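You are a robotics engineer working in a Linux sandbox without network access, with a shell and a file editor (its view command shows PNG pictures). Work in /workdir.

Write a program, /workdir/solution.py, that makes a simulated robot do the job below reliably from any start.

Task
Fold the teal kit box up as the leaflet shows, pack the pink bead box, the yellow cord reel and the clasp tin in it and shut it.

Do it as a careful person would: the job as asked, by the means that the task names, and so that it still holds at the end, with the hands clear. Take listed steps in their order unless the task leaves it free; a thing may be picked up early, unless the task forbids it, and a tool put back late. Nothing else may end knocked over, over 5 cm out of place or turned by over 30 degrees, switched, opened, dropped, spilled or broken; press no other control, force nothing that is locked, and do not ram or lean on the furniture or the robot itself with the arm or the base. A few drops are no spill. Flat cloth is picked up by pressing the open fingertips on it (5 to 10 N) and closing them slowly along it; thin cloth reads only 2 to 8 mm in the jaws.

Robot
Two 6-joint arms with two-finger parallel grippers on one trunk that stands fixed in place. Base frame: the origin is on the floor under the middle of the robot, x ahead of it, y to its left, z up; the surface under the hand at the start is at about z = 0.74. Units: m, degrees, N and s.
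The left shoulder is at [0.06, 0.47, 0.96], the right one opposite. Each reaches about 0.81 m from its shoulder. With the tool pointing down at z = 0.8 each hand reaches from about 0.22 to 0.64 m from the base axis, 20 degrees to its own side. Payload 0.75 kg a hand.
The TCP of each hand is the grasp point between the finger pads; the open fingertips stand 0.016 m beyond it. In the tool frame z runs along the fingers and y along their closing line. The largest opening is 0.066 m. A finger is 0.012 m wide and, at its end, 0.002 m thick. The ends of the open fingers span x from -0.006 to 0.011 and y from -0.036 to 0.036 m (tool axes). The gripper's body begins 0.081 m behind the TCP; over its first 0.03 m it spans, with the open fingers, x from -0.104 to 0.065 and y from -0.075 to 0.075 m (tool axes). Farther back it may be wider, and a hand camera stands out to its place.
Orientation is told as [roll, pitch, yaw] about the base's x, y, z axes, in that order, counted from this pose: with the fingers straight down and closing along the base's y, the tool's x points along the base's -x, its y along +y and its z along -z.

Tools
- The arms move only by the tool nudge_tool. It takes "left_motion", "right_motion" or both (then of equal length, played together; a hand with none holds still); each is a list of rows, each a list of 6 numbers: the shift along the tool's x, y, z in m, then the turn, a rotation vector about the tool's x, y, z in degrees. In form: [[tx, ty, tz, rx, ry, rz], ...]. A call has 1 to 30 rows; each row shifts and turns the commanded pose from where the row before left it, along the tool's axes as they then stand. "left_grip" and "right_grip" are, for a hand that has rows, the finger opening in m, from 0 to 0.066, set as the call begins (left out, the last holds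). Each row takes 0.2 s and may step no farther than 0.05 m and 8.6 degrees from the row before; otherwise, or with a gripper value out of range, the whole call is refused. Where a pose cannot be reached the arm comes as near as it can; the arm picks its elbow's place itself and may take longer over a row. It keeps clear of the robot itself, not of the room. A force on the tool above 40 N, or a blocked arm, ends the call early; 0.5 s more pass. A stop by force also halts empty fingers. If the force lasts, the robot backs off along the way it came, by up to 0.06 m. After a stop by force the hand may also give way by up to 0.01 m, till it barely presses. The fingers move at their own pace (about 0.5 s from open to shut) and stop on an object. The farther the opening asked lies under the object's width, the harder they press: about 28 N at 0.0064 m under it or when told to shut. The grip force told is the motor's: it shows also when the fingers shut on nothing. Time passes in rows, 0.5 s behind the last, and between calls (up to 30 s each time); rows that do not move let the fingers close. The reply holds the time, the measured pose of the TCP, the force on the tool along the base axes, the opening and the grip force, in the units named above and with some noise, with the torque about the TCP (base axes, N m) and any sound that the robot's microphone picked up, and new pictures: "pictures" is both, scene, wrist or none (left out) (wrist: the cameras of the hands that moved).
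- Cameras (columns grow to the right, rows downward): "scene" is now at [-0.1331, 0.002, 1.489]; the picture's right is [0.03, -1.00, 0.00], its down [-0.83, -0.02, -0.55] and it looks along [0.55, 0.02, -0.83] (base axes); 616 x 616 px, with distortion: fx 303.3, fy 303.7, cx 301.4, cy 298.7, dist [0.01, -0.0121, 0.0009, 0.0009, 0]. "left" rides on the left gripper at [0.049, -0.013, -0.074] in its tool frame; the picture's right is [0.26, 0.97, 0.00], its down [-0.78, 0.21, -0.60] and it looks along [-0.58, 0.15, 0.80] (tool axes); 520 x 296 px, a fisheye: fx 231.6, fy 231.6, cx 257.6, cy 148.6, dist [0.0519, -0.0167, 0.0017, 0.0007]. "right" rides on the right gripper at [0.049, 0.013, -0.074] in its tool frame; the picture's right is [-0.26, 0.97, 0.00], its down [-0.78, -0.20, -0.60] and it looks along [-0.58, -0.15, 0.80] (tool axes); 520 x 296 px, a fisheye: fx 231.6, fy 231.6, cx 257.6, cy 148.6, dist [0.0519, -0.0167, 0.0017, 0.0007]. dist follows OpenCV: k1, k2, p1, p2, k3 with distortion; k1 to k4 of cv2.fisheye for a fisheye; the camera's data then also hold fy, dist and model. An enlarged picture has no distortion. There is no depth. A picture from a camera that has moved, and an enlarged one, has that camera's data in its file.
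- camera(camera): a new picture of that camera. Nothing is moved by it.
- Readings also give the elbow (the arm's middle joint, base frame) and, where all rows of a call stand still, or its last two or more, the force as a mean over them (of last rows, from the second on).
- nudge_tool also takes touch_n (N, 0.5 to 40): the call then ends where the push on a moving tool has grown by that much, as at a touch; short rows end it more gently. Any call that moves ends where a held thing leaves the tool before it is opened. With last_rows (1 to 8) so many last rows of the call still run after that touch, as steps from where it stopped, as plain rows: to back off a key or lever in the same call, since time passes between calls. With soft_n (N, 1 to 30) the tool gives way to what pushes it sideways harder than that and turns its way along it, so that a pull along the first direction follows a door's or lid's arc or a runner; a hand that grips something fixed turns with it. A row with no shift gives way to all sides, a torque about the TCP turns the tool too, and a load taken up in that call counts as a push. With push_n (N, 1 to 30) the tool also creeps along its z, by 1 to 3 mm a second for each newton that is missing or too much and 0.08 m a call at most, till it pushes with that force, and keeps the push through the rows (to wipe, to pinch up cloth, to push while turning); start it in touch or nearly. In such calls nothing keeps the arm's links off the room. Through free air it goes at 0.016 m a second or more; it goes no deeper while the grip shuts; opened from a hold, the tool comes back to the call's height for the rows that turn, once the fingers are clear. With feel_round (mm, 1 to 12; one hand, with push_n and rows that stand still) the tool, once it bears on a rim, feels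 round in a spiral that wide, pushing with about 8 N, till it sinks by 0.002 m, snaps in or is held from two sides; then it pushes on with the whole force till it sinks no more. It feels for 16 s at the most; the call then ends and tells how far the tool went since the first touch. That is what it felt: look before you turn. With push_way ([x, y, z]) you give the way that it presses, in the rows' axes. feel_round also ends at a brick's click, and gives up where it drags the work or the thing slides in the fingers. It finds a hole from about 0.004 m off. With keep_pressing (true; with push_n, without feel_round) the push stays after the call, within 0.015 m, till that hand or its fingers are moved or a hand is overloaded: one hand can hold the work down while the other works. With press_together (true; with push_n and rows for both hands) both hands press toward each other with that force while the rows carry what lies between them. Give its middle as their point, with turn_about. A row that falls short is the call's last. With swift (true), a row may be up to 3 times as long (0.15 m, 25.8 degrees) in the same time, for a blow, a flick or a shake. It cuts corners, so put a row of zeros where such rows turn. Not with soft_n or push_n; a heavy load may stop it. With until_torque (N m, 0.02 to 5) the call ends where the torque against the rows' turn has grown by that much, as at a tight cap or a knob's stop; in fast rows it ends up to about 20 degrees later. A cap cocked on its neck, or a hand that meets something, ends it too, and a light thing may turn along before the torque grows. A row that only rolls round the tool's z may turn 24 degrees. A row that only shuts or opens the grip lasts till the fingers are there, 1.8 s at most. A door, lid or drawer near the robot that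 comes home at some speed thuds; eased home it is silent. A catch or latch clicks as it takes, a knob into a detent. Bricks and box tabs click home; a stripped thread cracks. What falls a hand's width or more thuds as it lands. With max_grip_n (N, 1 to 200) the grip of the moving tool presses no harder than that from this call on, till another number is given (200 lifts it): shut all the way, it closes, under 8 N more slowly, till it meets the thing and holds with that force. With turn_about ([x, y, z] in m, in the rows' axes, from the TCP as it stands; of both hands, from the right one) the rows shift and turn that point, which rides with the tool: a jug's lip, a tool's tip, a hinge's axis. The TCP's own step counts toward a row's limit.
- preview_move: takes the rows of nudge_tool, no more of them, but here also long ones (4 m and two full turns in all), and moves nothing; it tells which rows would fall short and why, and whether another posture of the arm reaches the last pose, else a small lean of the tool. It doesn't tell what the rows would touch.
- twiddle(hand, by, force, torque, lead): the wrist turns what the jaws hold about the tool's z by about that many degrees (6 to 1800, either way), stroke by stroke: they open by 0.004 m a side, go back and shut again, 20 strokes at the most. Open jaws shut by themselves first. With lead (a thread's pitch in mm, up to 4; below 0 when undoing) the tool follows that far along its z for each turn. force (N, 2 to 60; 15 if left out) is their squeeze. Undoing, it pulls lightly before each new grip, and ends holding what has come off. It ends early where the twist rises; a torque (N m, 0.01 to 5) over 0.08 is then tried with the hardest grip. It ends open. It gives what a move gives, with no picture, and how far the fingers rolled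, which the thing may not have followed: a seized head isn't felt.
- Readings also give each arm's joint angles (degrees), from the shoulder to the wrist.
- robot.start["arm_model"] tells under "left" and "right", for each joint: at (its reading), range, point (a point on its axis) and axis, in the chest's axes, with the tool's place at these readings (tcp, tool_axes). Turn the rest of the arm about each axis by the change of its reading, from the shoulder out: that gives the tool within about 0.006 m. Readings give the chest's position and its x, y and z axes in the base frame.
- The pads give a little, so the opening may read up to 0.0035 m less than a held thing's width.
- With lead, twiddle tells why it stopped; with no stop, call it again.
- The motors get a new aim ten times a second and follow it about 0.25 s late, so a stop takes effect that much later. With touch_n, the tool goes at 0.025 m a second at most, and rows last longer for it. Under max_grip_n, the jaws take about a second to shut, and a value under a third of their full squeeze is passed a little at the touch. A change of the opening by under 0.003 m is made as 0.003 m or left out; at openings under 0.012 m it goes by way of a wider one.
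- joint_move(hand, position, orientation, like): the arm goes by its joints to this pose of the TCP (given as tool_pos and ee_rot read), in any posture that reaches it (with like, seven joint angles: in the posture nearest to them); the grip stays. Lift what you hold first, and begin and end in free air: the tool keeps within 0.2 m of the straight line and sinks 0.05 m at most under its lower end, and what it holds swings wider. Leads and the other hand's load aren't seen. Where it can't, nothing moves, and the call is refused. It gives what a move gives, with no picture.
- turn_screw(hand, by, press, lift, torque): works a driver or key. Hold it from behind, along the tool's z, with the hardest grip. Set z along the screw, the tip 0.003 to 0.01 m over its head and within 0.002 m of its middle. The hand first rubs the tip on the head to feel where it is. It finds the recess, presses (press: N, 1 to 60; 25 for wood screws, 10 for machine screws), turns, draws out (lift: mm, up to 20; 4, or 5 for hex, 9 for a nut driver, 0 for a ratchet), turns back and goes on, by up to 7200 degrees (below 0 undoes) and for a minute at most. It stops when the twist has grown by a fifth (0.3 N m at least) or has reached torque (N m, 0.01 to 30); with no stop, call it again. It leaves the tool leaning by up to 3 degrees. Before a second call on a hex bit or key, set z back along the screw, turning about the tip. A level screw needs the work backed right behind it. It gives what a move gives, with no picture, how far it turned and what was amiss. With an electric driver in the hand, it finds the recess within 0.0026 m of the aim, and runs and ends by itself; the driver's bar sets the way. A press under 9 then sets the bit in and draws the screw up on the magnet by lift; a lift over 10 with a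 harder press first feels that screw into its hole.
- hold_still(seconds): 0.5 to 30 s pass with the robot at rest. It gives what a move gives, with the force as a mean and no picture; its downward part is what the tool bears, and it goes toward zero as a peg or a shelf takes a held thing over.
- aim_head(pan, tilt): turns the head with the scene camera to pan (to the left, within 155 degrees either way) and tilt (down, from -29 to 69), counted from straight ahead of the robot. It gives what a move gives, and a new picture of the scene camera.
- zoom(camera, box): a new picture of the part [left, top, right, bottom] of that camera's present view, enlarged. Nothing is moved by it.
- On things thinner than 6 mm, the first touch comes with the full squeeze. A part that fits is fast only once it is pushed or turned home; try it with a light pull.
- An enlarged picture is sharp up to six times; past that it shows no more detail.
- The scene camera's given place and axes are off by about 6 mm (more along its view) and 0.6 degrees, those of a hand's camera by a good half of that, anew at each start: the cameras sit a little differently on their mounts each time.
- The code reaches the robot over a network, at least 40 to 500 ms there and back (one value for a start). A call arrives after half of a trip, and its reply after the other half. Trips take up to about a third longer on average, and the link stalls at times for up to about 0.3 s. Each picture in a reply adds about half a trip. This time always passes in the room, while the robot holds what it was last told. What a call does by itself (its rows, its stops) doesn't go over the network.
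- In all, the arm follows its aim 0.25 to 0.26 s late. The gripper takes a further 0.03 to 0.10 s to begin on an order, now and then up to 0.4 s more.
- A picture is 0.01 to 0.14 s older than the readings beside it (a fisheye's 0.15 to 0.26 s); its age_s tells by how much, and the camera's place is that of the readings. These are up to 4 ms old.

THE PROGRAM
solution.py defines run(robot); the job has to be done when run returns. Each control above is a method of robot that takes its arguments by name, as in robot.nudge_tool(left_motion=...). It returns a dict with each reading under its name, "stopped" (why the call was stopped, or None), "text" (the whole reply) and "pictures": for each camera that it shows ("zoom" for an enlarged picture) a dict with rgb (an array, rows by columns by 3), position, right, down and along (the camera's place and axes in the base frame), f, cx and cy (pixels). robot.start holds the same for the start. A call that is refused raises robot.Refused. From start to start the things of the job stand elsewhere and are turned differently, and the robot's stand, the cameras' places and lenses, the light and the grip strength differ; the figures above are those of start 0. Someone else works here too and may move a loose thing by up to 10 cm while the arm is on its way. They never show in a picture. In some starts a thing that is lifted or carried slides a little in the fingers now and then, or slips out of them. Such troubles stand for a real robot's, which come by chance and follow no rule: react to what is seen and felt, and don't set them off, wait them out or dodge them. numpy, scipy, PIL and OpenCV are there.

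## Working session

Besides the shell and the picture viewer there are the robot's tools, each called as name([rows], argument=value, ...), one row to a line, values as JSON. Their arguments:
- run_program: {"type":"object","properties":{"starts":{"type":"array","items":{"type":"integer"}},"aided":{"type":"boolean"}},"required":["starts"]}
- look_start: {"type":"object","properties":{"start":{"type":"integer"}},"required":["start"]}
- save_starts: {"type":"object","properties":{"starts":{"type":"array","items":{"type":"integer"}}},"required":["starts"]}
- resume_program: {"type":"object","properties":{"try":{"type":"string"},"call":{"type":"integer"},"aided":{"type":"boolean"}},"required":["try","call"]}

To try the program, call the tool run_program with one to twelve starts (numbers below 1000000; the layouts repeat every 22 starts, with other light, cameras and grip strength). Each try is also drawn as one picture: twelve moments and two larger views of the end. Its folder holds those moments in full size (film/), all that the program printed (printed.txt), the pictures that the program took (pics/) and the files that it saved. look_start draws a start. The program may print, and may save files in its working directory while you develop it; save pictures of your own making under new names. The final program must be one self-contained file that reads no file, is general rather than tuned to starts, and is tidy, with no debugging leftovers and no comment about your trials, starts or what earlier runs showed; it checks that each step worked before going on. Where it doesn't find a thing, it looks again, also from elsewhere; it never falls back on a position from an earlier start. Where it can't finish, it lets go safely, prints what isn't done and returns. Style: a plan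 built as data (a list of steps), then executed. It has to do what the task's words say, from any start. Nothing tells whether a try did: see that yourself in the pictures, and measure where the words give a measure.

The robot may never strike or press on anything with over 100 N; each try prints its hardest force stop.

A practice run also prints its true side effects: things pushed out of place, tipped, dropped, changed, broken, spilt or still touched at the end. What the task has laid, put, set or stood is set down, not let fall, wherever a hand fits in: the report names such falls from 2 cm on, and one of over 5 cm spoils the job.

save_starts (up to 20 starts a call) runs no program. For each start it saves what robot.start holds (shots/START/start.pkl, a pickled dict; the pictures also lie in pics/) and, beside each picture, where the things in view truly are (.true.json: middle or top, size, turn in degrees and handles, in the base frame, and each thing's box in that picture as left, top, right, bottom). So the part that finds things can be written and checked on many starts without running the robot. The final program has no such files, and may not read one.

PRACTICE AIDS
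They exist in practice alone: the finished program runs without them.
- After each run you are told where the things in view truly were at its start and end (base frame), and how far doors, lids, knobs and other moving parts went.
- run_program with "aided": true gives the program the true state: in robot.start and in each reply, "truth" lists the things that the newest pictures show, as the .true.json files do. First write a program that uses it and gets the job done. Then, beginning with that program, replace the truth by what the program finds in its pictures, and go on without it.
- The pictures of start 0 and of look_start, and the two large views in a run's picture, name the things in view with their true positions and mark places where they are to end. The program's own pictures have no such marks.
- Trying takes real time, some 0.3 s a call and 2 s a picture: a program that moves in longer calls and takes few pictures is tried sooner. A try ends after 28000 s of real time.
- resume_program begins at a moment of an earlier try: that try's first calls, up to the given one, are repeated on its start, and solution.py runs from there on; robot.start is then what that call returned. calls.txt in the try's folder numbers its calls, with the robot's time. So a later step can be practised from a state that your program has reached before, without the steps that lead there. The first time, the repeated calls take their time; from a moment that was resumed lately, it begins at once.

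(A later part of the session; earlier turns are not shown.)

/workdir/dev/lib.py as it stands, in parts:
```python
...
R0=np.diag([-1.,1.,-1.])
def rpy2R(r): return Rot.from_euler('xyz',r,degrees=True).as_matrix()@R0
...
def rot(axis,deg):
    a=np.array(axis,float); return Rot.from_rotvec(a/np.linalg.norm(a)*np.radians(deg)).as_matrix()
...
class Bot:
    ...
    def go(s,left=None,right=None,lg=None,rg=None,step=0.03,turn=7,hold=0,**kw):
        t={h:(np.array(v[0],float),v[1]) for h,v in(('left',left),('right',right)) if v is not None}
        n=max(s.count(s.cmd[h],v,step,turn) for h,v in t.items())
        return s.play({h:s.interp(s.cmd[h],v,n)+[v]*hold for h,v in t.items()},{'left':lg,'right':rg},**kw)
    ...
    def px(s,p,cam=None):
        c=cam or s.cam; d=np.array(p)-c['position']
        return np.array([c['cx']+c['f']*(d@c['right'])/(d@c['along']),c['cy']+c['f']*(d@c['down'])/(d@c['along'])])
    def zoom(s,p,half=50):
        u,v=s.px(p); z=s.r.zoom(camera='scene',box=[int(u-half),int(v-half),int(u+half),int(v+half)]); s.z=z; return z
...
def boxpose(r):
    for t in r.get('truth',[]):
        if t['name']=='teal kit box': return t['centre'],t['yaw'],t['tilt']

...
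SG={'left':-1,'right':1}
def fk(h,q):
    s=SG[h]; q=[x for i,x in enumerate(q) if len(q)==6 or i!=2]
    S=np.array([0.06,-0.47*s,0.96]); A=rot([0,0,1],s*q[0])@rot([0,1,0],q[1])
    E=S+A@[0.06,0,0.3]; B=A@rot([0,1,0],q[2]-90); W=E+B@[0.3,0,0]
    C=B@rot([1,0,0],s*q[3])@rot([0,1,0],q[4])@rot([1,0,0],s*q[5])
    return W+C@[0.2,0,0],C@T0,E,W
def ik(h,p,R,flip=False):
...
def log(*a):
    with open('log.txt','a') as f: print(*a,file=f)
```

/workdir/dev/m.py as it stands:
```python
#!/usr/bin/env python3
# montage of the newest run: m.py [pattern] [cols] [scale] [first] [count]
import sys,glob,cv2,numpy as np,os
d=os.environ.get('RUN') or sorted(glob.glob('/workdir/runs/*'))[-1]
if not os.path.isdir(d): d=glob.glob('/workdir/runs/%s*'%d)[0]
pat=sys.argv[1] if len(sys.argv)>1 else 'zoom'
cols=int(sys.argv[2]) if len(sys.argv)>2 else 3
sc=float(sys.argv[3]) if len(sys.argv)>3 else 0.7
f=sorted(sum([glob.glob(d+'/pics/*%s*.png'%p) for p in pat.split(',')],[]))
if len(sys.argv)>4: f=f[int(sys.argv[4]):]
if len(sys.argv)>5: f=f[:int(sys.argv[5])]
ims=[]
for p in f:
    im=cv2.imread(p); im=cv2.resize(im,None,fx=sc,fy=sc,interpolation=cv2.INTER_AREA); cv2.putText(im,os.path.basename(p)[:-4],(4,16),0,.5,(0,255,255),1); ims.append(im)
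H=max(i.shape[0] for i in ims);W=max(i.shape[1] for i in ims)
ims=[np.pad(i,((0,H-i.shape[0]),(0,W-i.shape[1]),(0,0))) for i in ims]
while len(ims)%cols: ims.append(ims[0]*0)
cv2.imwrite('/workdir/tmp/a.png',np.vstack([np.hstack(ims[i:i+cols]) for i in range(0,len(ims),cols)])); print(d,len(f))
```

View /workdir/tmp/a.png

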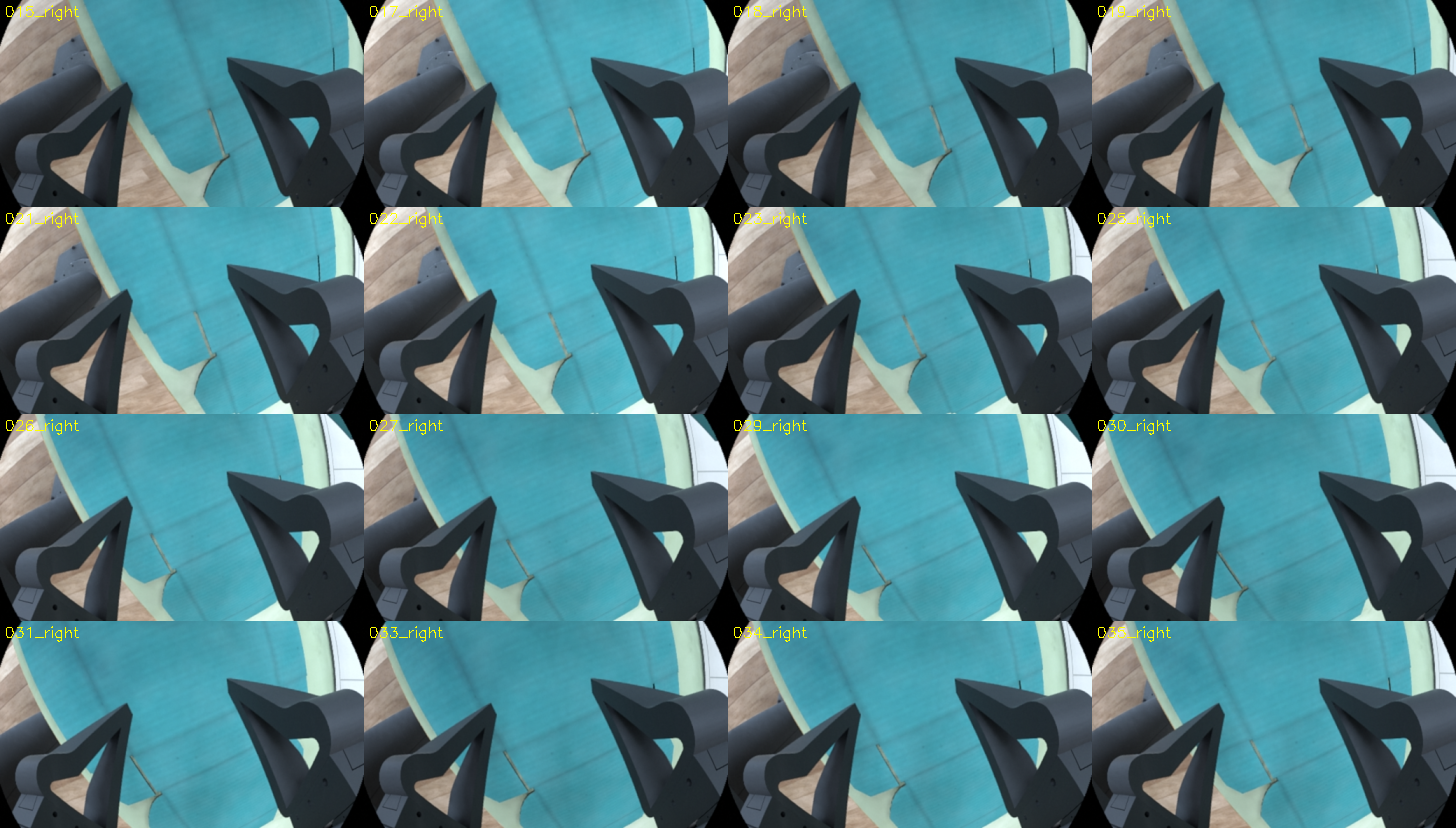

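```bash
cd /workdir; cat >> dev/lib.py <<'E'
def q6(r,h): return np.array([x for i,x in enumerate(r[h+'_joint angles']) if i!=2])
def jac(h,q):
    p,R=fk(h,q)[:2]; J=np.zeros((6,6))
    for i in range(6):
        d=np.zeros(6); d[i]=1e-3; p2,R2=fk(h,q+d)[:2]
        J[:3,i]=(p2-p)/np.radians(1e-3); J[3:,i]=Rot.from_matrix(R2@R.T).as_rotvec()/np.radians(1e-3)
    return J
E
python3 - <<'E'
import sys; sys.path.insert(0,'/workdir/dev')
from lib import *
np.set_printoptions(precision=2)
H=pickle.load(open('runs/006_start8/hist.pkl','rb'))
for h,sl in (('left',slice(0,7)),('right',slice(5,None))):
  pq=None
  for e in H[sl]:
    r=e['r']; q=q6(r,h); qm=ik(h,r[h+'_tool_pos'],rpy2R(r[h+'_ee_rot'])); qc=ik(h,*e['cmd'][h])
    tau=-jac(h,q).T@np.r_[r[h+'_wrist_force'],r[h+'_ft_torque']]
    print(h[0],'dq',(q-pq if pq is not None else q*0).round(1),'qc-q',(qc-qm),'tau',tau); pq=q
E
```

```text
l dq [0. 0. 0. 0. 0. 0.] qc-q [-0.14  0.71 -0.44  0.52 -0.29 -0.56] tau [-0.8   0.13 -1.01  0.09 -0.87  0.02]
l dq [ 0.   8.5  0.3  6.6 -6.9 -9.3] qc-q [-0.14  0.64  0.24  0.35 -0.21 -0.58] tau [-0.41  0.81  0.58 -0.16 -0.08  0.05]
l dq [ 0.   2.4  0.   1.8 -1.4 -2.3] qc-q [-0.14  0.65 -0.14  0.38 -0.12 -0.68] tau [-0.05  0.19 -0.37  0.06 -0.34 -0.  ]
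l dq [ 0.   0.7  0.   0.8 -0.4 -1. ] qc-q [-0.14  0.94 -0.25  0.39 -0.24 -0.78] tau [-0.13  0.85 -0.62  0.12 -0.71  0.03]
l dq [ 0.   0.4 -0.5  1.  -0.2 -0.9] qc-q [-0.12  1.61 -0.04  0.23 -0.57 -0.86] tau [-0.29  4.44  0.66 -0.32 -1.28 -0.01]
l dq [ 0.   0.2 -0.2  0.5 -0.1 -0.5] qc-q [-0.11  1.96 -0.02 -0.09 -0.65 -0.74] tau [-0.09  7.06  1.45 -0.54 -1.67 -0.01]
l dq [ 0.   0.1 -0.1  0.   0.   0. ] qc-q [-0.11  1.89  0.13 -0.01 -0.7  -0.85] tau [-0.29  6.7   1.4  -0.59 -1.59 -0.03]
r dq [ 0.  0.  0. -0.  0.  0.] qc-q [-0.11  0.6   0.13  0.48 -0.23 -0.5 ] tau [ 0.04  0.38  0.23  0.04 -0.02  0.  ]
r dq [  3.3  22.7 -10.8  -4.4  -9.9   8.3] qc-q [ 0.16  0.65 -0.45  0.43 -0.46 -0.24] tau [ 0.59 -0.18 -1.33  0.03 -0.93  0.01]
r dq [ 0.1  4.  -0.1 -1.6 -3.7  1.9] qc-q [ 0.15  0.44 -0.28  0.59 -0.39 -0.31] tau [ 0.45 -0.18 -1.15 -0.01 -0.77 -0.  ]
r dq [-1.8  1.6 -3.3  1.9  0.8 -3.9] qc-q [-0.69  0.57 -0.52  0.53 -0.07 -0.68] tau [-1.01 -0.77 -2.11 -0.35 -1.05  0.05]
r dq [-0.3  0.  -0.4  0.7  1.5 -0.9] qc-q [-0.51 -0.85 -0.3   0.45 -0.18 -0.48] tau [-0.63 -1.22 -1.28 -0.23 -0.42  0.02]
r dq [-0.2  0.  -0.3  0.5  1.2 -0.9] qc-q [-0.51 -1.83 -0.27  0.49 -0.14 -0.55] tau [-1.31 -1.52 -1.1  -0.38 -0.17  0.04]
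r dq [-0.5 -0.4 -0.3  0.2  0.6 -0.4] qc-q [-0.21 -1.85 -0.37  0.5   0.01 -0.48] tau [ 0.   -1.12 -1.   -0.04 -0.31  0.03]
r dq [ 0.  -0.5 -0.3  0.2  0.7 -0.4] qc-q [-0.26 -1.8  -0.31  0.63 -0.08 -0.6 ] tau [ 0.18 -1.42 -0.95 -0.03 -0.21  0.01]
r dq [-0.1 -0.5 -0.1  0.2  0.5 -0.4] qc-q [-0.26 -1.72 -0.46  0.61  0.08 -0.61] tau [-0.59 -1.12 -0.82 -0.2  -0.17 -0.01]
r dq [-0.3 -0.3 -0.4  0.4  0.8 -0.6] qc-q [-0.26 -1.84 -0.32  0.54 -0.15 -0.5 ] tau [-0.26 -1.42 -1.07 -0.14 -0.29  0.01]
r dq [-0.3 -0.2 -0.8  0.4  0.8 -0.7] qc-q [-0.36 -1.78 -0.45  0.61 -0.03 -0.77] tau [-0.12 -1.39 -0.97 -0.07 -0.22  0.03]
r dq [-0.8  0.  -1.2  0.6  0.9 -1.4] qc-q [-0.21 -1.62 -0.5   0.51 -0.   -0.55] tau [-0.4  -0.99 -0.68 -0.2  -0.11 -0.04]
r dq [-0.9 -0.1 -1.9  0.7  1.3 -1.6] qc-q [-0.31 -1.2  -0.43  0.51 -0.05 -0.56] tau [ 0.18 -1.5  -1.49 -0.03 -0.57  0.02]
r dq [-1.4  0.  -2.9  1.   1.1 -2.2] qc-q [-0.27  0.33 -0.51  0.46 -0.01 -0.54] tau [-0.27 -0.93 -1.66 -0.17 -0.85 -0.02]
r dq [-1.   1.3 -2.   0.4  0.2 -1.3] qc-q [-0.23  0.48 -0.25  0.47 -0.13 -0.4 ] tau [-0.3  -0.42 -1.51 -0.16 -0.93 -0.02]
r dq [-0.9  1.6 -1.9  0.5  0.3 -1.3] qc-q [-0.29  0.58 -0.4   0.45  0.01 -0.49] tau [-0.2  -0.73 -1.72 -0.12 -1.01 -0.  ]
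r dq [-0.9  1.6 -2.1  0.5  0.3 -1.1] qc-q [-0.22  0.55 -0.33  0.33 -0.07 -0.42] tau [-0.04 -0.33 -1.35 -0.07 -0.89  0.01]
r dq [-0.9  1.6 -2.1  0.5  0.4 -1.3] qc-q [-0.24  0.52 -0.39  0.4  -0.06 -0.48] tau [ 0.14 -0.43 -1.61 -0.04 -1.07 -0.  ]
r dq [ 0.5  0.   1.2 -0.2 -0.1  0.9] qc-q [ 0.16 -1.11  0.57  0.09 -0.39 -0.02] tau [-0.42 -0.11  0.99 -0.13  0.77 -0.09]
r dq [ 0.9 -0.7  2.  -0.5 -0.3  1.1] qc-q [ 0.14 -2.02  0.69  0.11 -0.4   0.03] tau [ 0.3  -0.02  1.21  0.12  0.88 -0.02]
r dq [ 0.9 -1.6  2.  -0.5 -0.2  1.3] qc-q [ 0.13 -1.98  0.72  0.22 -0.45 -0.15] tau [ 0.37 -0.38  1.32  0.13  1.06 -0.01]
r dq [ 1.  -1.1  2.2 -0.7 -0.9  1.5] qc-q [ 0.11 -1.85  0.46  0.21 -0.33 -0.19] tau [-0.32  0.34  1.6  -0.03  1.04 -0.05]
r dq [ 0.9 -1.   1.7 -0.5 -0.6  1.4] qc-q [ 0.14 -1.87  0.64  0.26 -0.44 -0.18] tau [-0.35 -0.57  0.82 -0.08  0.74  0.  ]
r dq [ 1.  -1.   1.9 -0.7 -0.7  1.5] qc-q [ 0.08 -1.73  0.38  0.37 -0.29 -0.25] tau [-0.13  0.04  1.49  0.09  1.    0.05]
r dq [ 2.  -1.8  3.4 -1.2 -1.3  3. ] qc-q [ 0.09 -1.76  0.4   0.43 -0.25 -0.3 ] tau [-0.28  0.04  1.59  0.01  1.05 -0.01]
r dq [ 3.1 -2.5  4.5 -2.  -1.2  4.8] qc-q [ 0.11 -1.58  0.33  0.44 -0.44 -0.27] tau [-0.33 -0.03  1.31  0.    0.84 -0.01]
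```

```bash
cd /workdir; cat > solution.py <<'E'
import sys; sys.path.insert(0,'/workdir/dev')
from lib import *
def run(robot):
    b=Bot(robot)
    C,yaw,_=boxpose(robot.start); C=np.array(C)
    home={'left':([0.33,0.42,1.0],R0),'right':([0.33,-0.42,1.0],R0)}
    b.go(**home,lg=0.066)
    pics=[]
    for dx in (-0.07,0.07):
        for dy in (0.12,-0.07,-0.26):
            z=b.zoom(C+[dx,dy,0],50); pics.append(z['pictures']['zoom'])
    z=b.zoom(C+[0,-.07,0],110); pics.append(z['pictures']['zoom'])
    pickle.dump((pics,robot.start['truth']),open('zooms.pkl','wb'))
    rng=np.random.default_rng(0); data=[]
    for h in ('left','right'):
        s=SG[h]; n=0
        while n<24:
            P=np.array([rng.uniform(.3,.5),-s*rng.uniform(-.08,.2),rng.uniform(.8,.9)])
            R=rot([1,0,0],s*rng.uniform(-5,40))@rot([0,1,0],rng.uniform(-25,15))@rot([0,0,1],s*rng.uniform(-20,130))@R0
            q=ik(h,P,R)
            if q is None or q[1]>62 or q[2]<25 or q[4]<20 or abs(q[5])>165: continue
            n+=1
            r=b.go(**{h:(P,R)},hold=1)
            r=b.go(**{h:(P,R)},pictures='wrist')
            data.append((h,b.cmd[h],r))
        b.go(**{h:home[h]})
    pickle.dump(data,open('cal.pkl','wb'))
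    log(time.time()-b.t0)
E
```

```text
(no output)
```

run_program(starts=[8,14], aided=true)

```text
start 8: the program ran to its end; ended at 222 s after 106 calls; force stops 0; side effects: none; picture: runs/007_start8/film.png
truly, at the start (base frame, m): teal kit box middle [0.446, 0.062, 0.741], turned 180.0 degrees; pink bead box middle [0.488, 0.357, 0.75], turned -105.0 degrees; teal kit box inside top [0.446, 0.06, 0.743], turned 180.0 degrees; yellow cord reel middle [0.666, 0.228, 0.75], turned 134.0 degrees; clasp tin middle [0.611, -0.292, 0.749], turned 34.0 degrees; teal kit box right lid wing middle [0.344, -0.163, 0.741], turned to 0.0 degrees (shut 90.0, open 0.0); teal kit box right back ear middle [0.333, -0.051, 0.741], turned to 0.0 degrees (shut 90.0, open 0.0); teal kit box lid middle [0.446, -0.16, 0.741], turned to 0.0 degrees (shut 90.0, open 0.0); teal kit box back wall middle [0.446, -0.052, 0.741], turned to -0.0 degrees (shut 90.0, open 0.0); teal kit box right front ear middle [0.333, 0.174, 0.741], turned to -0.0 degrees (shut 90.0, open 0.0); teal kit box wall top middle [0.446, 0.205, 0.741], turned to -0.0 degrees (shut 90.0, open 0.0); teal kit box inner wall middle [0.446, 0.234, 0.741], turned to -0.0 degrees (shut 90.0, open 0.0); teal kit box front wall middle [0.446, 0.175, 0.741], turned to -0.0 degrees (shut 90.0, open 0.0); teal kit box lid flap middle [0.446, -0.263, 0.741], turned to 0.0 degrees (shut 90.0, open 0.0); teal kit box right side middle [0.333, 0.062, 0.741], turned to -0.0 degrees (shut 90.0, open 0.0); teal kit box left lid wing middle [0.549, -0.163, 0.741], turned to 0.0 degrees (shut 90.0, open 0.0)
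truly, at the end (base frame, m): teal kit box middle [0.446, 0.062, 0.741], turned 180.0 degrees; pink bead box middle [0.488, 0.357, 0.75], turned -105.0 degrees; teal kit box inside top [0.446, 0.06, 0.743], turned 180.0 degrees; yellow cord reel middle [0.666, 0.228, 0.75], turned 134.0 degrees; clasp tin middle [0.611, -0.292, 0.749], turned 34.0 degrees; teal kit box lid flap middle [0.446, -0.263, 0.741], turned to 0.0 degrees (shut 90.0, open 0.0); teal kit box inner wall middle [0.446, 0.234, 0.741], turned to -0.0 degrees (shut 90.0, open 0.0); teal kit box wall top middle [0.446, 0.205, 0.741], turned to -0.0 degrees (shut 90.0, open 0.0); teal kit box right front ear middle [0.333, 0.174, 0.741], turned to -0.0 degrees (shut 90.0, open 0.0); teal kit box right lid wing middle [0.344, -0.163, 0.741], turned to 0.0 degrees (shut 90.0, open 0.0); teal kit box front wall middle [0.446, 0.175, 0.741], turned to -0.0 degrees (shut 90.0, open 0.0); teal kit box lid middle [0.446, -0.16, 0.741], turned to 0.0 degrees (shut 90.0, open 0.0); teal kit box left lid wing middle [0.549, -0.163, 0.741], turned to 0.0 degrees (shut 90.0, open 0.0); teal kit box left front ear middle [0.559, 0.174, 0.741], turned to -0.0 degrees (shut 90.0, open 0.0); teal kit box right side middle [0.333, 0.062, 0.741], turned to -0.0 degrees (shut 90.0, open 0.0); teal kit box right back ear middle [0.333, -0.051, 0.741], turned to 0.0 degrees (shut 90.0, open 0.0)
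truly, parts that move: teal kit box right lid wing turns from 90 (shut) to 0 (open) degrees: 0 at the start, 0 to 0 on the way, 0 at the end; teal kit box right back ear turns from 90 (shut) to 0 (open) degrees: 0 at the start, 0 to 0 on the way, 0 at the end; teal kit box lid turns from 90 (shut) to 0 (open) degrees: 0 at the start, 0 to 0 on the way, 0 at the end; teal kit box back wall turns from 90 (shut) to 0 (open) degrees: -0 at the start, -0 to -0 on the way, -0 at the end; teal kit box right front ear turns from 90 (shut) to 0 (open) degrees: -0 at the start, -0 to -0 on the way, -0 at the end; teal kit box wall top turns from 90 (shut) to 0 (open) degrees: -0 at the start, -0 to -0 on the way, -0 at the end; teal kit box inner wall turns from 90 (shut) to 0 (open) degrees: -0 at the start, -0 to -0 on the way, -0 at the end; teal kit box front wall turns from 90 (shut) to 0 (open) degrees: -0 at the start, -0 to -0 on the way, -0 at the end

start 14: the program ran to its end; ended at 189 s after 106 calls; force stops 0; side effects: none; picture: runs/007_start14/film.png
truly, at the start (base frame, m): teal kit box middle [0.46, 0.003, 0.741], turned -176.0 degrees; pink bead box middle [0.471, 0.276, 0.75], turned 37.0 degrees; teal kit box inside top [0.46, 0.001, 0.743], turned -176.0 degrees; yellow cord reel middle [0.478, 0.402, 0.75], turned -57.0 degrees; clasp tin middle [0.425, -0.452, 0.749], turned -38.0 degrees; teal kit box right back ear middle [0.354, -0.117, 0.741], turned to 0.0 degrees (shut 90.0, open 0.0); teal kit box inner wall middle [0.449, 0.175, 0.741], turned to -0.0 degrees (shut 90.0, open 0.0); teal kit box right side middle [0.347, -0.005, 0.741], turned to -0.0 degrees (shut 90.0, open 0.0); teal kit box wall top middle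 [0.451, 0.145, 0.741], turned to -0.0 degrees (shut 90.0, open 0.0); teal kit box back wall middle [0.467, -0.111, 0.741], turned to -0.0 degrees (shut 90.0, open 0.0); teal kit box front wall middle [0.453, 0.116, 0.741], turned to -0.0 degrees (shut 90.0, open 0.0); teal kit box right lid wing middle [0.372, -0.228, 0.741], turned to 0.0 degrees (shut 90.0, open 0.0); teal kit box left front ear middle [0.566, 0.122, 0.741], turned to -0.0 degrees (shut 90.0, open 0.0); teal kit box right front ear middle [0.34, 0.108, 0.741], turned to -0.0 degrees (shut 90.0, open 0.0); teal kit box lid middle [0.474, -0.218, 0.741], turned to 0.0 degrees (shut 90.0, open 0.0); teal kit box left back ear middle [0.58, -0.103, 0.741], turned to 0.0 degrees (shut 90.0, open 0.0)
truly, at the end (base frame, m): teal kit box middle [0.46, 0.003, 0.741], turned -176.0 degrees; pink bead box middle [0.471, 0.276, 0.75], turned 37.0 degrees; teal kit box inside top [0.46, 0.001, 0.743], turned -176.0 degrees; yellow cord reel middle [0.478, 0.402, 0.75], turned -57.0 degrees; clasp tin middle [0.425, -0.452, 0.749], turned -38.0 degrees; teal kit box lid flap middle [0.481, -0.321, 0.741], turned to 0.0 degrees (shut 90.0, open 0.0); teal kit box right lid wing middle [0.372, -0.228, 0.741], turned to 0.0 degrees (shut 90.0, open 0.0); teal kit box lid middle [0.474, -0.218, 0.741], turned to 0.0 degrees (shut 90.0, open 0.0); teal kit box inner wall middle [0.449, 0.175, 0.741], turned to -0.0 degrees (shut 90.0, open 0.0); teal kit box wall top middle [0.451, 0.145, 0.741], turned to -0.0 degrees (shut 90.0, open 0.0); teal kit box right back ear middle [0.354, -0.117, 0.741], turned to 0.0 degrees (shut 90.0, open 0.0); teal kit box right front ear middle [0.34, 0.108, 0.741], turned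 to -0.0 degrees (shut 90.0, open 0.0); teal kit box left lid wing middle [0.577, -0.215, 0.741], turned to 0.0 degrees (shut 90.0, open 0.0); teal kit box front wall middle [0.453, 0.116, 0.741], turned to -0.0 degrees (shut 90.0, open 0.0); teal kit box back wall middle [0.467, -0.111, 0.741], turned to -0.0 degrees (shut 90.0, open 0.0); resin bangle middle [0.58, -0.78, 0.889], turned 0.0 degrees
truly, parts that move: teal kit box right back ear turns from 90 (shut) to 0 (open) degrees: 0 at the start, 0 to 0 on the way, 0 at the end; teal kit box inner wall turns from 90 (shut) to 0 (open) degrees: -0 at the start, -0 to -0 on the way, -0 at the end; teal kit box right side turns from 90 (shut) to 0 (open) degrees: -0 at the start, -0 to -0 on the way, -0 at the end; teal kit box wall top turns from 90 (shut) to 0 (open) degrees: -0 at the start, -0 to -0 on the way, -0 at the end; teal kit box back wall turns from 90 (shut) to 0 (open) degrees: -0 at the start, -0 to -0 on the way, -0 at the end; teal kit box front wall turns from 90 (shut) to 0 (open) degrees: -0 at the start, -0 to -0 on the way, -0 at the end; teal kit box right lid wing turns from 90 (shut) to 0 (open) degrees: 0 at the start, 0 to 0 on the way, 0 at the end; teal kit box left front ear turns from 90 (shut) to 0 (open) degrees: -0 at the start, -0 to -0 on the way, -0 at the end
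```

```bash
cd /workdir; cat runs/007_start*/log.txt; cat > tmp/ortho.py <<'E'
import sys; sys.path.insert(0,'/workdir/dev')
from lib import *
pics,truth=pickle.load(open('runs/007_start8/zooms.pkl','rb'))
C=np.array([.446,.062,.743])
res=0.0004
A=np.arange(0.22,-0.37,-res); B=np.arange(0.16,-0.16,-res)
Bm,Am=np.meshgrid(B,A,indexing='ij')
P=C+np.stack([Bm,Am,0*Am],-1)
acc=np.zeros(P.shape); w=np.zeros(P.shape[:2])
for c in pics[:6]:
    d=P-c['position']; z=d@c['along']; u=(c['cx']+c['f']*(d@c['right'])/z).astype('f4'); v=(c['cy']+c['f']*(d@c['down'])/z).astype('f4')
    ww=np.clip(np.minimum(np.minimum(u,615-u),np.minimum(v,615-v)),0,100)
    acc+=cv2.remap(c['rgb'],u,v,2)*ww[...,None]; w+=ww
im=(acc/np.maximum(w,1e-6)[...,None]).astype('u1')
np.save('tmp/ortho.npy',im)
g=np.clip((im.astype(float)-40)*1.6,0,255).astype('u1')
for a in np.arange(-350,201,50):
    x=int((0.22-a/1000)/res); cv2.line(g,(x,0),(x,12),(255,0,0),1); cv2.putText(g,str(a),(x+2,24),0,.45,(255,0,0),1)
for a in np.arange(-150,151,50):
    y=int((0.16-a/1000)/res); cv2.line(g,(0,y),(12,y),(255,0,0),1); cv2.putText(g,str(a),(14,y+4),0,.45,(255,0,0),1)
cv2.imwrite('tmp/a.png',g[:,:,::-1])
f=im.astype(float); t=(f[...,2]-f[...,0])/(f.sum(-1)+20); m=(t>0.09).astype('u1')
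cs,_=cv2.findContours(m,cv2.RETR_CCOMP,cv2.CHAIN_APPROX_NONE)
for c in cs:
    if cv2.contourArea(c)>100:
        p=cv2.approxPolyDP(c,2.0,True)[:,0]; print([(round(220-x*res*1000,1),round(160-y*res*1000,1)) for x,y in p.tolist()])
E
python3 tmp/ortho.py
```

```text
88.0259850025177
95.51451659202576
[(-362.0, 69.2), (-318.4, 80.4), (-316.8, 81.6), (-316.0, 86.4), (-310.0, 86.4), (-291.2, 131.6), (-206.0, 130.4), (-188.4, 121.2), (-175.2, 112.4), (-162.8, 100.0), (-158.4, 92.8), (-156.8, 85.2), (-152.0, 84.4), (-150.8, 88.4), (-147.6, 89.2), (-129.2, 89.6), (-97.2, 88.0), (-95.2, 89.2), (-100.4, 90.8), (-103.2, 90.0), (-115.6, 91.2), (-153.2, 91.6), (-153.2, 130.8), (-132.4, 140.8), (-94.4, 139.6), (-92.8, 141.6), (47.6, 140.4), (76.4, 139.6), (78.0, 137.6), (117.2, 137.2), (136.8, 126.4), (136.8, 89.6), (134.0, 86.0), (134.8, 82.4), (190.4, 78.8), (191.6, 77.2), (191.6, 63.2), (194.4, 60.0), (194.4, 30.4), (191.2, 26.4), (190.8, -33.6), (193.6, -36.4), (193.6, -66.8), (190.4, -70.4), (190.4, -84.8), (189.2, -86.4), (176.4, -86.0), (173.2, -87.2), (161.2, -86.8), (157.6, -88.0), (134.0, -89.2), (132.4, -93.6), (135.2, -94.4), (135.6, -98.0), (135.2, -132.0), (134.0, -133.6), (114.8, -142.8), (79.6, -142.0), (76.4, -142.8), (74.8, -144.8), (60.0, -144.8), (53.2, -143.6), (-41.2, -143.6), (-47.6, -142.4), (-54.8, -143.6), (-64.8, -142.4), (-94.4, -143.2), (-95.6, -141.2), (-102.0, -140.4), (-135.6, -140.0), (-154.4, -129.6), (-154.4, -91.6), (-97.6, -91.6), (-96.8, -90.4), (-103.2, -88.8), (-151.6, -88.8), (-152.8, -85.2), (-157.6, -85.6), (-159.6, -93.2), (-170.4, -106.8), (-186.4, -117.6), (-207.2, -128.0), (-211.2, -129.2), (-219.2, -128.0), (-291.6, -128.0), (-310.4, -83.6), (-316.0, -83.2), (-317.6, -78.0), (-320.0, -76.4), (-358.4, -66.0), (-362.4, -63.6)]
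[(73.2, -32.4), (70.0, -33.6), (69.6, -68.4), (70.8, -69.2), (73.6, -68.8), (74.4, -67.2), (74.4, -33.6)]
[(71.6, 64.4), (70.4, 61.6), (70.4, 28.8), (73.6, 27.6), (74.8, 28.8), (75.2, 62.4), (73.6, 64.4)]
```

View /workdir/tmp/a.png

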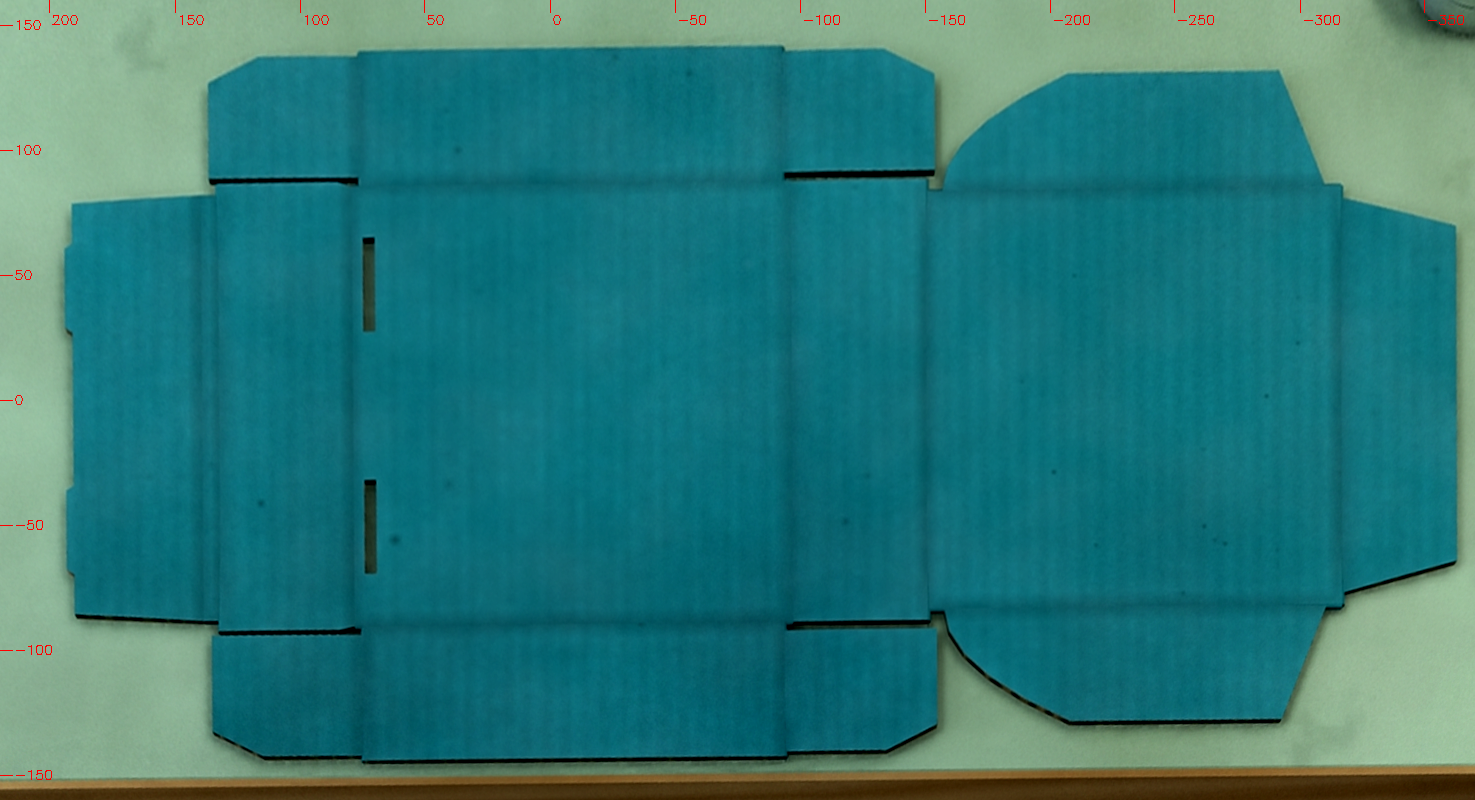

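```bash
cd /workdir; python3 - <<'E'
import json,numpy as np,collections,glob
np.set_printoptions(precision=1,suppress=True)
D=collections.defaultdict(list)
for i in range(22):
    T={}
    for f in glob.glob(f'shots/{i}/pics/*.true.json'):
        for t in json.load(open(f))['things']: T[t['name']]=t
    B=T['teal kit box']; c=np.array(B['centre'][:2])
    d=np.array(T['teal kit box lid flap']['centre'][:2])-c if 'teal kit box lid flap' in T else None
    if d is None: continue
    a=-d/np.linalg.norm(d); bb=np.array([a[1],-a[0]])
    for n,t in T.items():
        if 'pivot' in t:
            f=lambda p:[(np.array(p[:2])-c)@a*1000,(np.array(p[:2])-c)@bb*1000,p[2]*1000-740]
            D[n].append(f(t['pivot'])+f(t['centre'])+(f(t['handles'][0]) if 'handles' in t else []))
    others=[n for n in T if 'teal' not in n]
    if len(others)>3: print(i,[(n,T[n]['centre']) for n in others if n.split()[-1] not in('box','reel','tin')])
for n in sorted(D): print(n,len(D[n]),np.mean(D[n],0),np.std(D[n],0).max().round(1))
E
```

```text
teal kit box back wall 13 [ -86.9    0.     1.  -113.5    0.     1. ] 0.5
teal kit box front wall 9 [ 86.4  -0.1   1.  113.2  -0.1   1. ] 0.4
teal kit box inner wall 13 [146.2  -0.2   1.  172.2  -0.2   1.  190.5  -0.2   1. ] 0.5
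teal kit box left back ear 7 [ -83.3  113.6    1.  -112.4  112.8    1.  -135.4  102.3    1. ] 0.5
teal kit box left front ear 2 [ 83.1 114.    1.  112.5 113.3   1.  135.2 102.5   1. ] 0.6
teal kit box left lid wing 12 [-221.6   81.9    1.  -224.9  102.6    1.  -237.2  118.8    1. ] 0.6
teal kit box left side 1 [ -0.7  86.7   1.   -0.4 113.3   1. ] 0.0
teal kit box lid 13 [-139.7   -0.1    1.  -221.4    0.     1. ] 0.5
teal kit box lid flap 13 [-302.9    0.1    1.  -325.    -0.     1.  -340.     0.     1. ] 0.4
teal kit box right back ear 12 [ -83.4 -113.7    1.  -112.6 -113.1    1.  -135.3 -108.8    1. ] 0.5
teal kit box right front ear 11 [  82.9 -113.7    1.   112.2 -113.     1.   134.8 -108.7    1. ] 0.5
teal kit box right lid wing 13 [-221.6  -82.     1.  -224.9 -102.6    1.  -237.2 -119.     1. ] 0.4
teal kit box right side 11 [  -0.2  -86.6    1.    -0.2 -113.     1. ] 0.4
teal kit box wall top 13 [139.3   0.    1.  143.1  -0.    1. ] 0.5
```

```bash
cd /workdir
cat > dev/vis.py <<'E'
from lib import *
from scipy.optimize import least_squares
from scipy import ndimage
TABLE=0.74; TH=0.003
HALF=[(0,197.2),(31,197.2),(32.5,200.4),(61.5,200.4),(63,197.2),(81,197.2),(84,146.3),(84,139.5),(87.3,139.5),(89.5,139.5),(89.5,142.7),(126.5,142.7),(137.6,123.5),(137.6,83.2),(139.8,83.2),
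(139.8,-83.2),(137.6,-83.2),(137.6,-123.5),(126.5,-142.7),(89.5,-142.7),(87.3,-139.8),(82,-139.8),(82,-145.6),(89.5,-147.2),(96.5,-151.3),(108,-163.5),(116.5,-176.5),(126.4,-194),(126.4,-278),(82,-296.4),(82,-303),(77.5,-303),(65,-348),(0,-348)]
OUTLINE=np.array(HALF[1:-1]+[(-x,y) for x,y in HALF[-2:0:-1]])/1000
SLOTS=[np.array([(s*29.5,78),(s*66,78),(s*66,82.6),(s*29.5,82.6)])/1000 for s in(1,-1)]
RES=0.0005; ORG=np.array([-0.25,-0.45])
def _sdf():
    m=np.zeros((1500*2,1000*2),'u1')
    cv2.fillPoly(m,[np.round(((OUTLINE-ORG)/RES*2)*16).astype('i4')],1,shift=4)
    for s in SLOTS: cv2.fillPoly(m,[np.round(((s-ORG)/RES*2)*16).astype('i4')],0,shift=4)
    d=cv2.distanceTransform(1-m,cv2.DIST_L2,0)-cv2.distanceTransform(m,cv2.DIST_L2,0)
    return cv2.GaussianBlur(d,(0,0),1.5)[::2,::2]*RES/2+RES/4
SDF=_sdf()
def sdf(xy): return ndimage.map_coordinates(SDF,[(xy[:,1]-ORG[1])/RES,(xy[:,0]-ORG[0])/RES],order=1,mode='nearest')
def camR(c): return np.column_stack([c['right'],c['down'],c['along']])
def rays(c,uv):
    uv=np.asarray(uv,float).reshape(-1,2); K=np.array([[c['f'],0,c['cx']],[0,c.get('fy',c['f']),c['cy']],[0,0,1]])
    n=(uv-K[:2,2])/[K[0,0],K[1,1]]
    if c.get('model')=='fisheye':
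        td=np.maximum(np.linalg.norm(n,axis=1),1e-9); t=td.copy(); k=c['dist']
        for _ in range(8): t=td/(1+k[0]*t**2+k[1]*t**4+k[2]*t**6+k[3]*t**8)
        return np.column_stack([n*(np.sin(t)/td)[:,None],np.cos(t)])
    if c.get('model')=='radial': n=cv2.undistortPoints(uv[:,None],K,np.array(c['dist']))[:,0]
    d=np.column_stack([n,np.ones(len(n))]); return d/np.linalg.norm(d,axis=1)[:,None]
def proj(c,P,pose=None):
    p,R=pose or (c['position'],camR(c)); Q=(np.asarray(P,float).reshape(-1,3)-p)@R
    if c.get('model')=='fisheye':
        r=np.maximum(np.hypot(Q[:,0],Q[:,1]),1e-9); t=np.arctan2(r,Q[:,2]); k=c['dist']
        n=Q[:,:2]*(t*(1+k[0]*t**2+k[1]*t**4+k[2]*t**6+k[3]*t**8)/r)[:,None]
    else:
        n=Q[:,:2]/Q[:,2:]
        if c.get('model')=='radial':
            k=c['dist']; r2=(n**2).sum(1); x,y=n.T; g=1+k[0]*r2+k[1]*r2**2+k[4]*r2**3
            n=np.column_stack([x*g+2*k[2]*x*y+k[3]*(r2+2*x*x),y*g+k[2]*(r2+2*y*y)+2*k[3]*x*y])
    return n*[c['f'],c.get('fy',c['f'])]+[c['cx'],c['cy']]
def tealness(rgb):
    f=cv2.GaussianBlur(rgb.astype('f4'),(0,0),0.8); r,g,b=f[...,0],f[...,1],f[...,2]
    return (np.minimum(g,b)-r)/(np.maximum(g,b)+25)
def contour(rgb,gap=3):
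    """sub-pixel points where teal card meets a brighter ground, with outward normals"""
    t=tealness(rgb); red=cv2.GaussianBlur(rgb[...,0].astype('f4'),(0,0),0.8)
    gx=cv2.Sobel(red,cv2.CV_32F,1,0)/8; gy=cv2.Sobel(red,cv2.CV_32F,0,1)/8; g=np.hypot(gx,gy)
    v,u=np.nonzero(g>5); n=np.column_stack([gx[v,u],gy[v,u]])/g[v,u][:,None]; p=np.column_stack([u,v]).astype(float)
    at=lambda im,d: ndimage.map_coordinates(im,(p+d*n).T[::-1],order=1,mode='nearest')
    a,b,c=at(g,-1),g[v,u],at(g,1)
    ok=(b>=a)&(b>c)&(np.maximum(at(t,-gap),at(t,-2*gap))>0.22)&(at(t,gap)<0.12)&(at(red,gap)>at(red,-gap)+35)&(at(red,gap)>70)
    p=p+n*(0.5*(a-c)/np.minimum(a-2*b+c,-1e-6))[:,None]
    return p[ok],n[ok]
def on_plane(p,d,z):
    s=(z-p[2])/np.minimum(d[:,2],-0.05); return p+d*s[:,None],s
def blank_res(pose,D,Dn,box):
    """distance of contour rays from the outline as an angle; box=(x,y,heading of front)"""
    p,R=pose; d=D@R.T; a=box[2]; M=np.array([[np.sin(a),np.cos(a)],[-np.cos(a),np.sin(a)]])
    P,s=on_plane(p,d,TABLE+TH); Q,_=on_plane(p,d,TABLE)
    e=np.minimum(sdf((P[:,:2]-box[:2])@M),sdf((Q[:,:2]-box[:2])@M))
    return e/s
def perturb(pose,x): return pose[0]+x[:3],Rot.from_rotvec(x[3:6]).as_matrix()@pose[1]
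E
cat > tmp/cal1.py <<'E'
import sys; sys.path.insert(0,'/workdir/dev')
from vis import *
np.set_printoptions(precision=1)
for st,box in ((8,np.array([.446,.062,np.radians(90.05)])),(14,np.array([.46,.003,np.radians(93.6)]))):
    data=pickle.load(open(f'runs/007_start{st}/cal.pkl','rb')); out=[]; ims=[]
    pics,_=pickle.load(open(f'runs/007_start{st}/zooms.pkl','rb'))
    D=np.vstack([rays(c,contour(c['rgb'],5)[0]) for c in pics[:6]]); c=pics[0]; pose=(c['position'],camR(c)); x=np.zeros(6)
    for sc in (.01,.003,.001): x=least_squares(lambda x:blank_res(perturb(pose,x),D,None,box),x,loss='cauchy',f_scale=sc,x_scale=.01).x
    e=blank_res(perturb(pose,x),D,None,box); print('scene',x[:3]*1000,np.degrees(x[3:]),np.median(abs(e))*1000)
    for h,cmd,r in data:
        c=r['pictures'][h]; uv,n=contour(c['rgb']); D=rays(c,uv); pose=(c['position'],camR(c))
        P,s=on_plane(pose[0],D@pose[1].T,TABLE); k=(s<.45)&(P[:,0]<.66); D=D[k]; uv=uv[k]
        x=np.zeros(6)
        for sc in (.1,.03,.01,.004):
            f=lambda x:np.r_[blank_res(perturb(pose,x),D,None,box),x[:3]*.3,x[3:]*.05]
            o=least_squares(f,x,loss='cauchy',f_scale=sc,x_scale=[.01]*3+[.05]*3); x=o.x
        e=blank_res(perturb(pose,x),D,None,box); tp=perturb(pose,x)
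        p=np.array(r[h+'_tool_pos']); R=rpy2R(r[h+'_ee_rot']); dR=tp[1]@pose[1].T
        tcp=tp[0]+dR@(p-pose[0])
        good=(abs(e)<.006).mean()
        out.append((h,r,cmd,tp,good,D,uv))
        if st==8 and len(out)%2: print(h[0],len(D),'%.2f'%good,'dtcp',(tcp-p)*1000,'tool',R.T@(tcp-p)*1000,'rot',np.degrees(x[3:]),'tool',R.T@np.degrees(x[3:]))
        im=c['rgb'].copy()
        for u,v in uv: im[int(v),int(u)]=(255,255,0)
        M=np.array([[np.sin(box[2]),np.cos(box[2])],[-np.cos(box[2]),np.sin(box[2])]])
        W=np.column_stack([OUTLINE@M.T+box[:2],np.full(len(OUTLINE),.743)])
        for u,v in proj(c,W,tp): cv2.circle(im,(int(u),int(v)),2,(255,0,0),-1)
        ims.append(im)
    pickle.dump(out,open(f'tmp/cal{st}.pkl','wb'))
    if st==8: cv2.imwrite('tmp/a.png',np.vstack([np.hstack(ims[i:i+3]) for i in (0,24,27)])[:,:,::-1])
E
python3 tmp/cal1.py
```

```text
scene [12.8  4.1 -8.5] [ 0.5  0.3 -0.2] 0.5322639647599829
l 710 1.00 dtcp [-3.6  0.2 -3.3] tool [2.3 3.1 3. ] rot [ 0.5 -1.   0.2] tool [-0.3 -1.   0.4]
l 477 1.00 dtcp [ 1.7 -0.1 -3.6] tool [1.7 2.4 2.8] rot [ 0.  -1.   0.1] tool [-0.8 -0.1  0.5]
l 535 0.93 dtcp [-1.6  0.2 -1.3] tool [ 1.6 -0.4  1.2] rot [ 0.1 -1.3 -0.1] tool [-0.6 -1.1  0.3]
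l 734 0.97 dtcp [-3.2 -0.8 -0.6] tool [ 3.3  0.3 -0. ] rot [-0.4 -0.7 -0.4] tool [ 0.6 -0.2  0.5]
l 678 0.85 dtcp [ 1.5 -3.5 -1.5] tool [-2.3  3.   1.4] rot [-0.2 -1.  -0.3] tool [-0.9  0.3  0.3]
l 417 1.00 dtcp [ 0.9 -0.7 -0.2] tool [-0.5  1.   0.5] rot [-0.  -1.1  0.1] tool [-1.1  0.1  0.3]
l 691 0.95 dtcp [-2.1  0.9 -2.9] tool [2.8 1.6 1.8] rot [ 0.4 -1.1  0.1] tool [-0.6 -0.9  0.5]
l 675 0.98 dtcp [-3.5 -1.2 -1.5] tool [ 3.6 -0.2  1.7] rot [-0.1 -1.2 -0.2] tool [ 0.5 -1.1  0.1]
l 465 1.00 dtcp [ 1.5 -0.1 -2.1] tool [-0.1  1.8  1.9] rot [-0.  -1.   0.1] tool [-0.9 -0.3  0.2]
l 527 0.92 dtcp [ 0.6 -3.   0.3] tool [-2.6  1.6  0.3] rot [-0.2 -1.1 -0.4] tool [-1.1  0.1  0.4]
l 369 0.99 dtcp [-0.3  0.7 -3.1] tool [2.5 0.  2. ] rot [ 0.4 -1.   0.4] tool [-1.   0.5  0.2]
l 550 0.89 dtcp [-0.8 -0.9 -0.1] tool [-0.3 -1.2  0.2] rot [-0.1 -1.2 -0.2] tool [-0.8 -0.8  0.6]
r 477 0.99 dtcp [0.3 1.9 4.7] tool [-0.5  2.1 -4.6] rot [ 2.3  1.2 -2.2] tool [-2.5  0.6  2.2]
r 415 1.00 dtcp [ 3.  -0.4  8.2] tool [-1.4  3.7 -7.8] rot [ 2.3  1.  -2.5] tool [-2.8 -0.3  2.1]
r 364 0.99 dtcp [-0.6 -2.1  5. ] tool [ 0.6  0.2 -5.4] rot [ 2.4  2.4 -1.9] tool [-1.5 -2.5  2.7]
r 804 0.90 dtcp [1.4 1.2 5.7] tool [-2.7  0.4 -5.3] rot [ 2.3  1.6 -3.1] tool [-1.6 -2.4  3. ]
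r 642 1.00 dtcp [2.7 0.9 6. ] tool [-1.3  2.5 -5.9] rot [ 2.3  0.8 -2.5] tool [-2.7  0.5  2.2]
r 648 1.00 dtcp [0.6 0.7 2.9] tool [-0.8  1.  -2.8] rot [ 1.7  1.4 -2.4] tool [-0.8  1.7  2.7]
r 339 0.98 dtcp [ 2.1 -3.4  6.9] tool [-1.4 -2.6 -7.4] rot [ 2.4  1.9 -2.4] tool [ 0.1 -2.2  3.2]
r 607 0.84 dtcp [ 4.5 -3.6  5.6] tool [ 0.5 -4.1 -6.8] rot [ 1.9  1.8 -3. ] tool [ 0.9 -1.9  3.4]
r 529 0.87 dtcp [-1.9  0.3  4.3] tool [-0.2  1.2 -4.6] rot [ 2.4  1.4 -2.9] tool [-1.6 -0.2  3.7]
r 708 1.00 dtcp [4.5 1.8 6.4] tool [-2.8  3.9 -6.4] rot [ 1.7  1.1 -3.3] tool [-2.4  0.5  3. ]
r 538 0.96 dtcp [-0.7 -3.9  2.4] tool [ 2.8 -0.9 -3.5] rot [ 2.5  1.6 -2.7] tool [-0.7 -1.   3.8]
r 516 0.93 dtcp [-0.8  0.1  3.5] tool [-0.1  0.8 -3.5] rot [ 2.6  1.9 -2.7] tool [-2.1 -2.4  2.7]
scene [ 5.3  1.4 -7.4] [-0.1  0.3 -0.5] 0.6492519526584876
```

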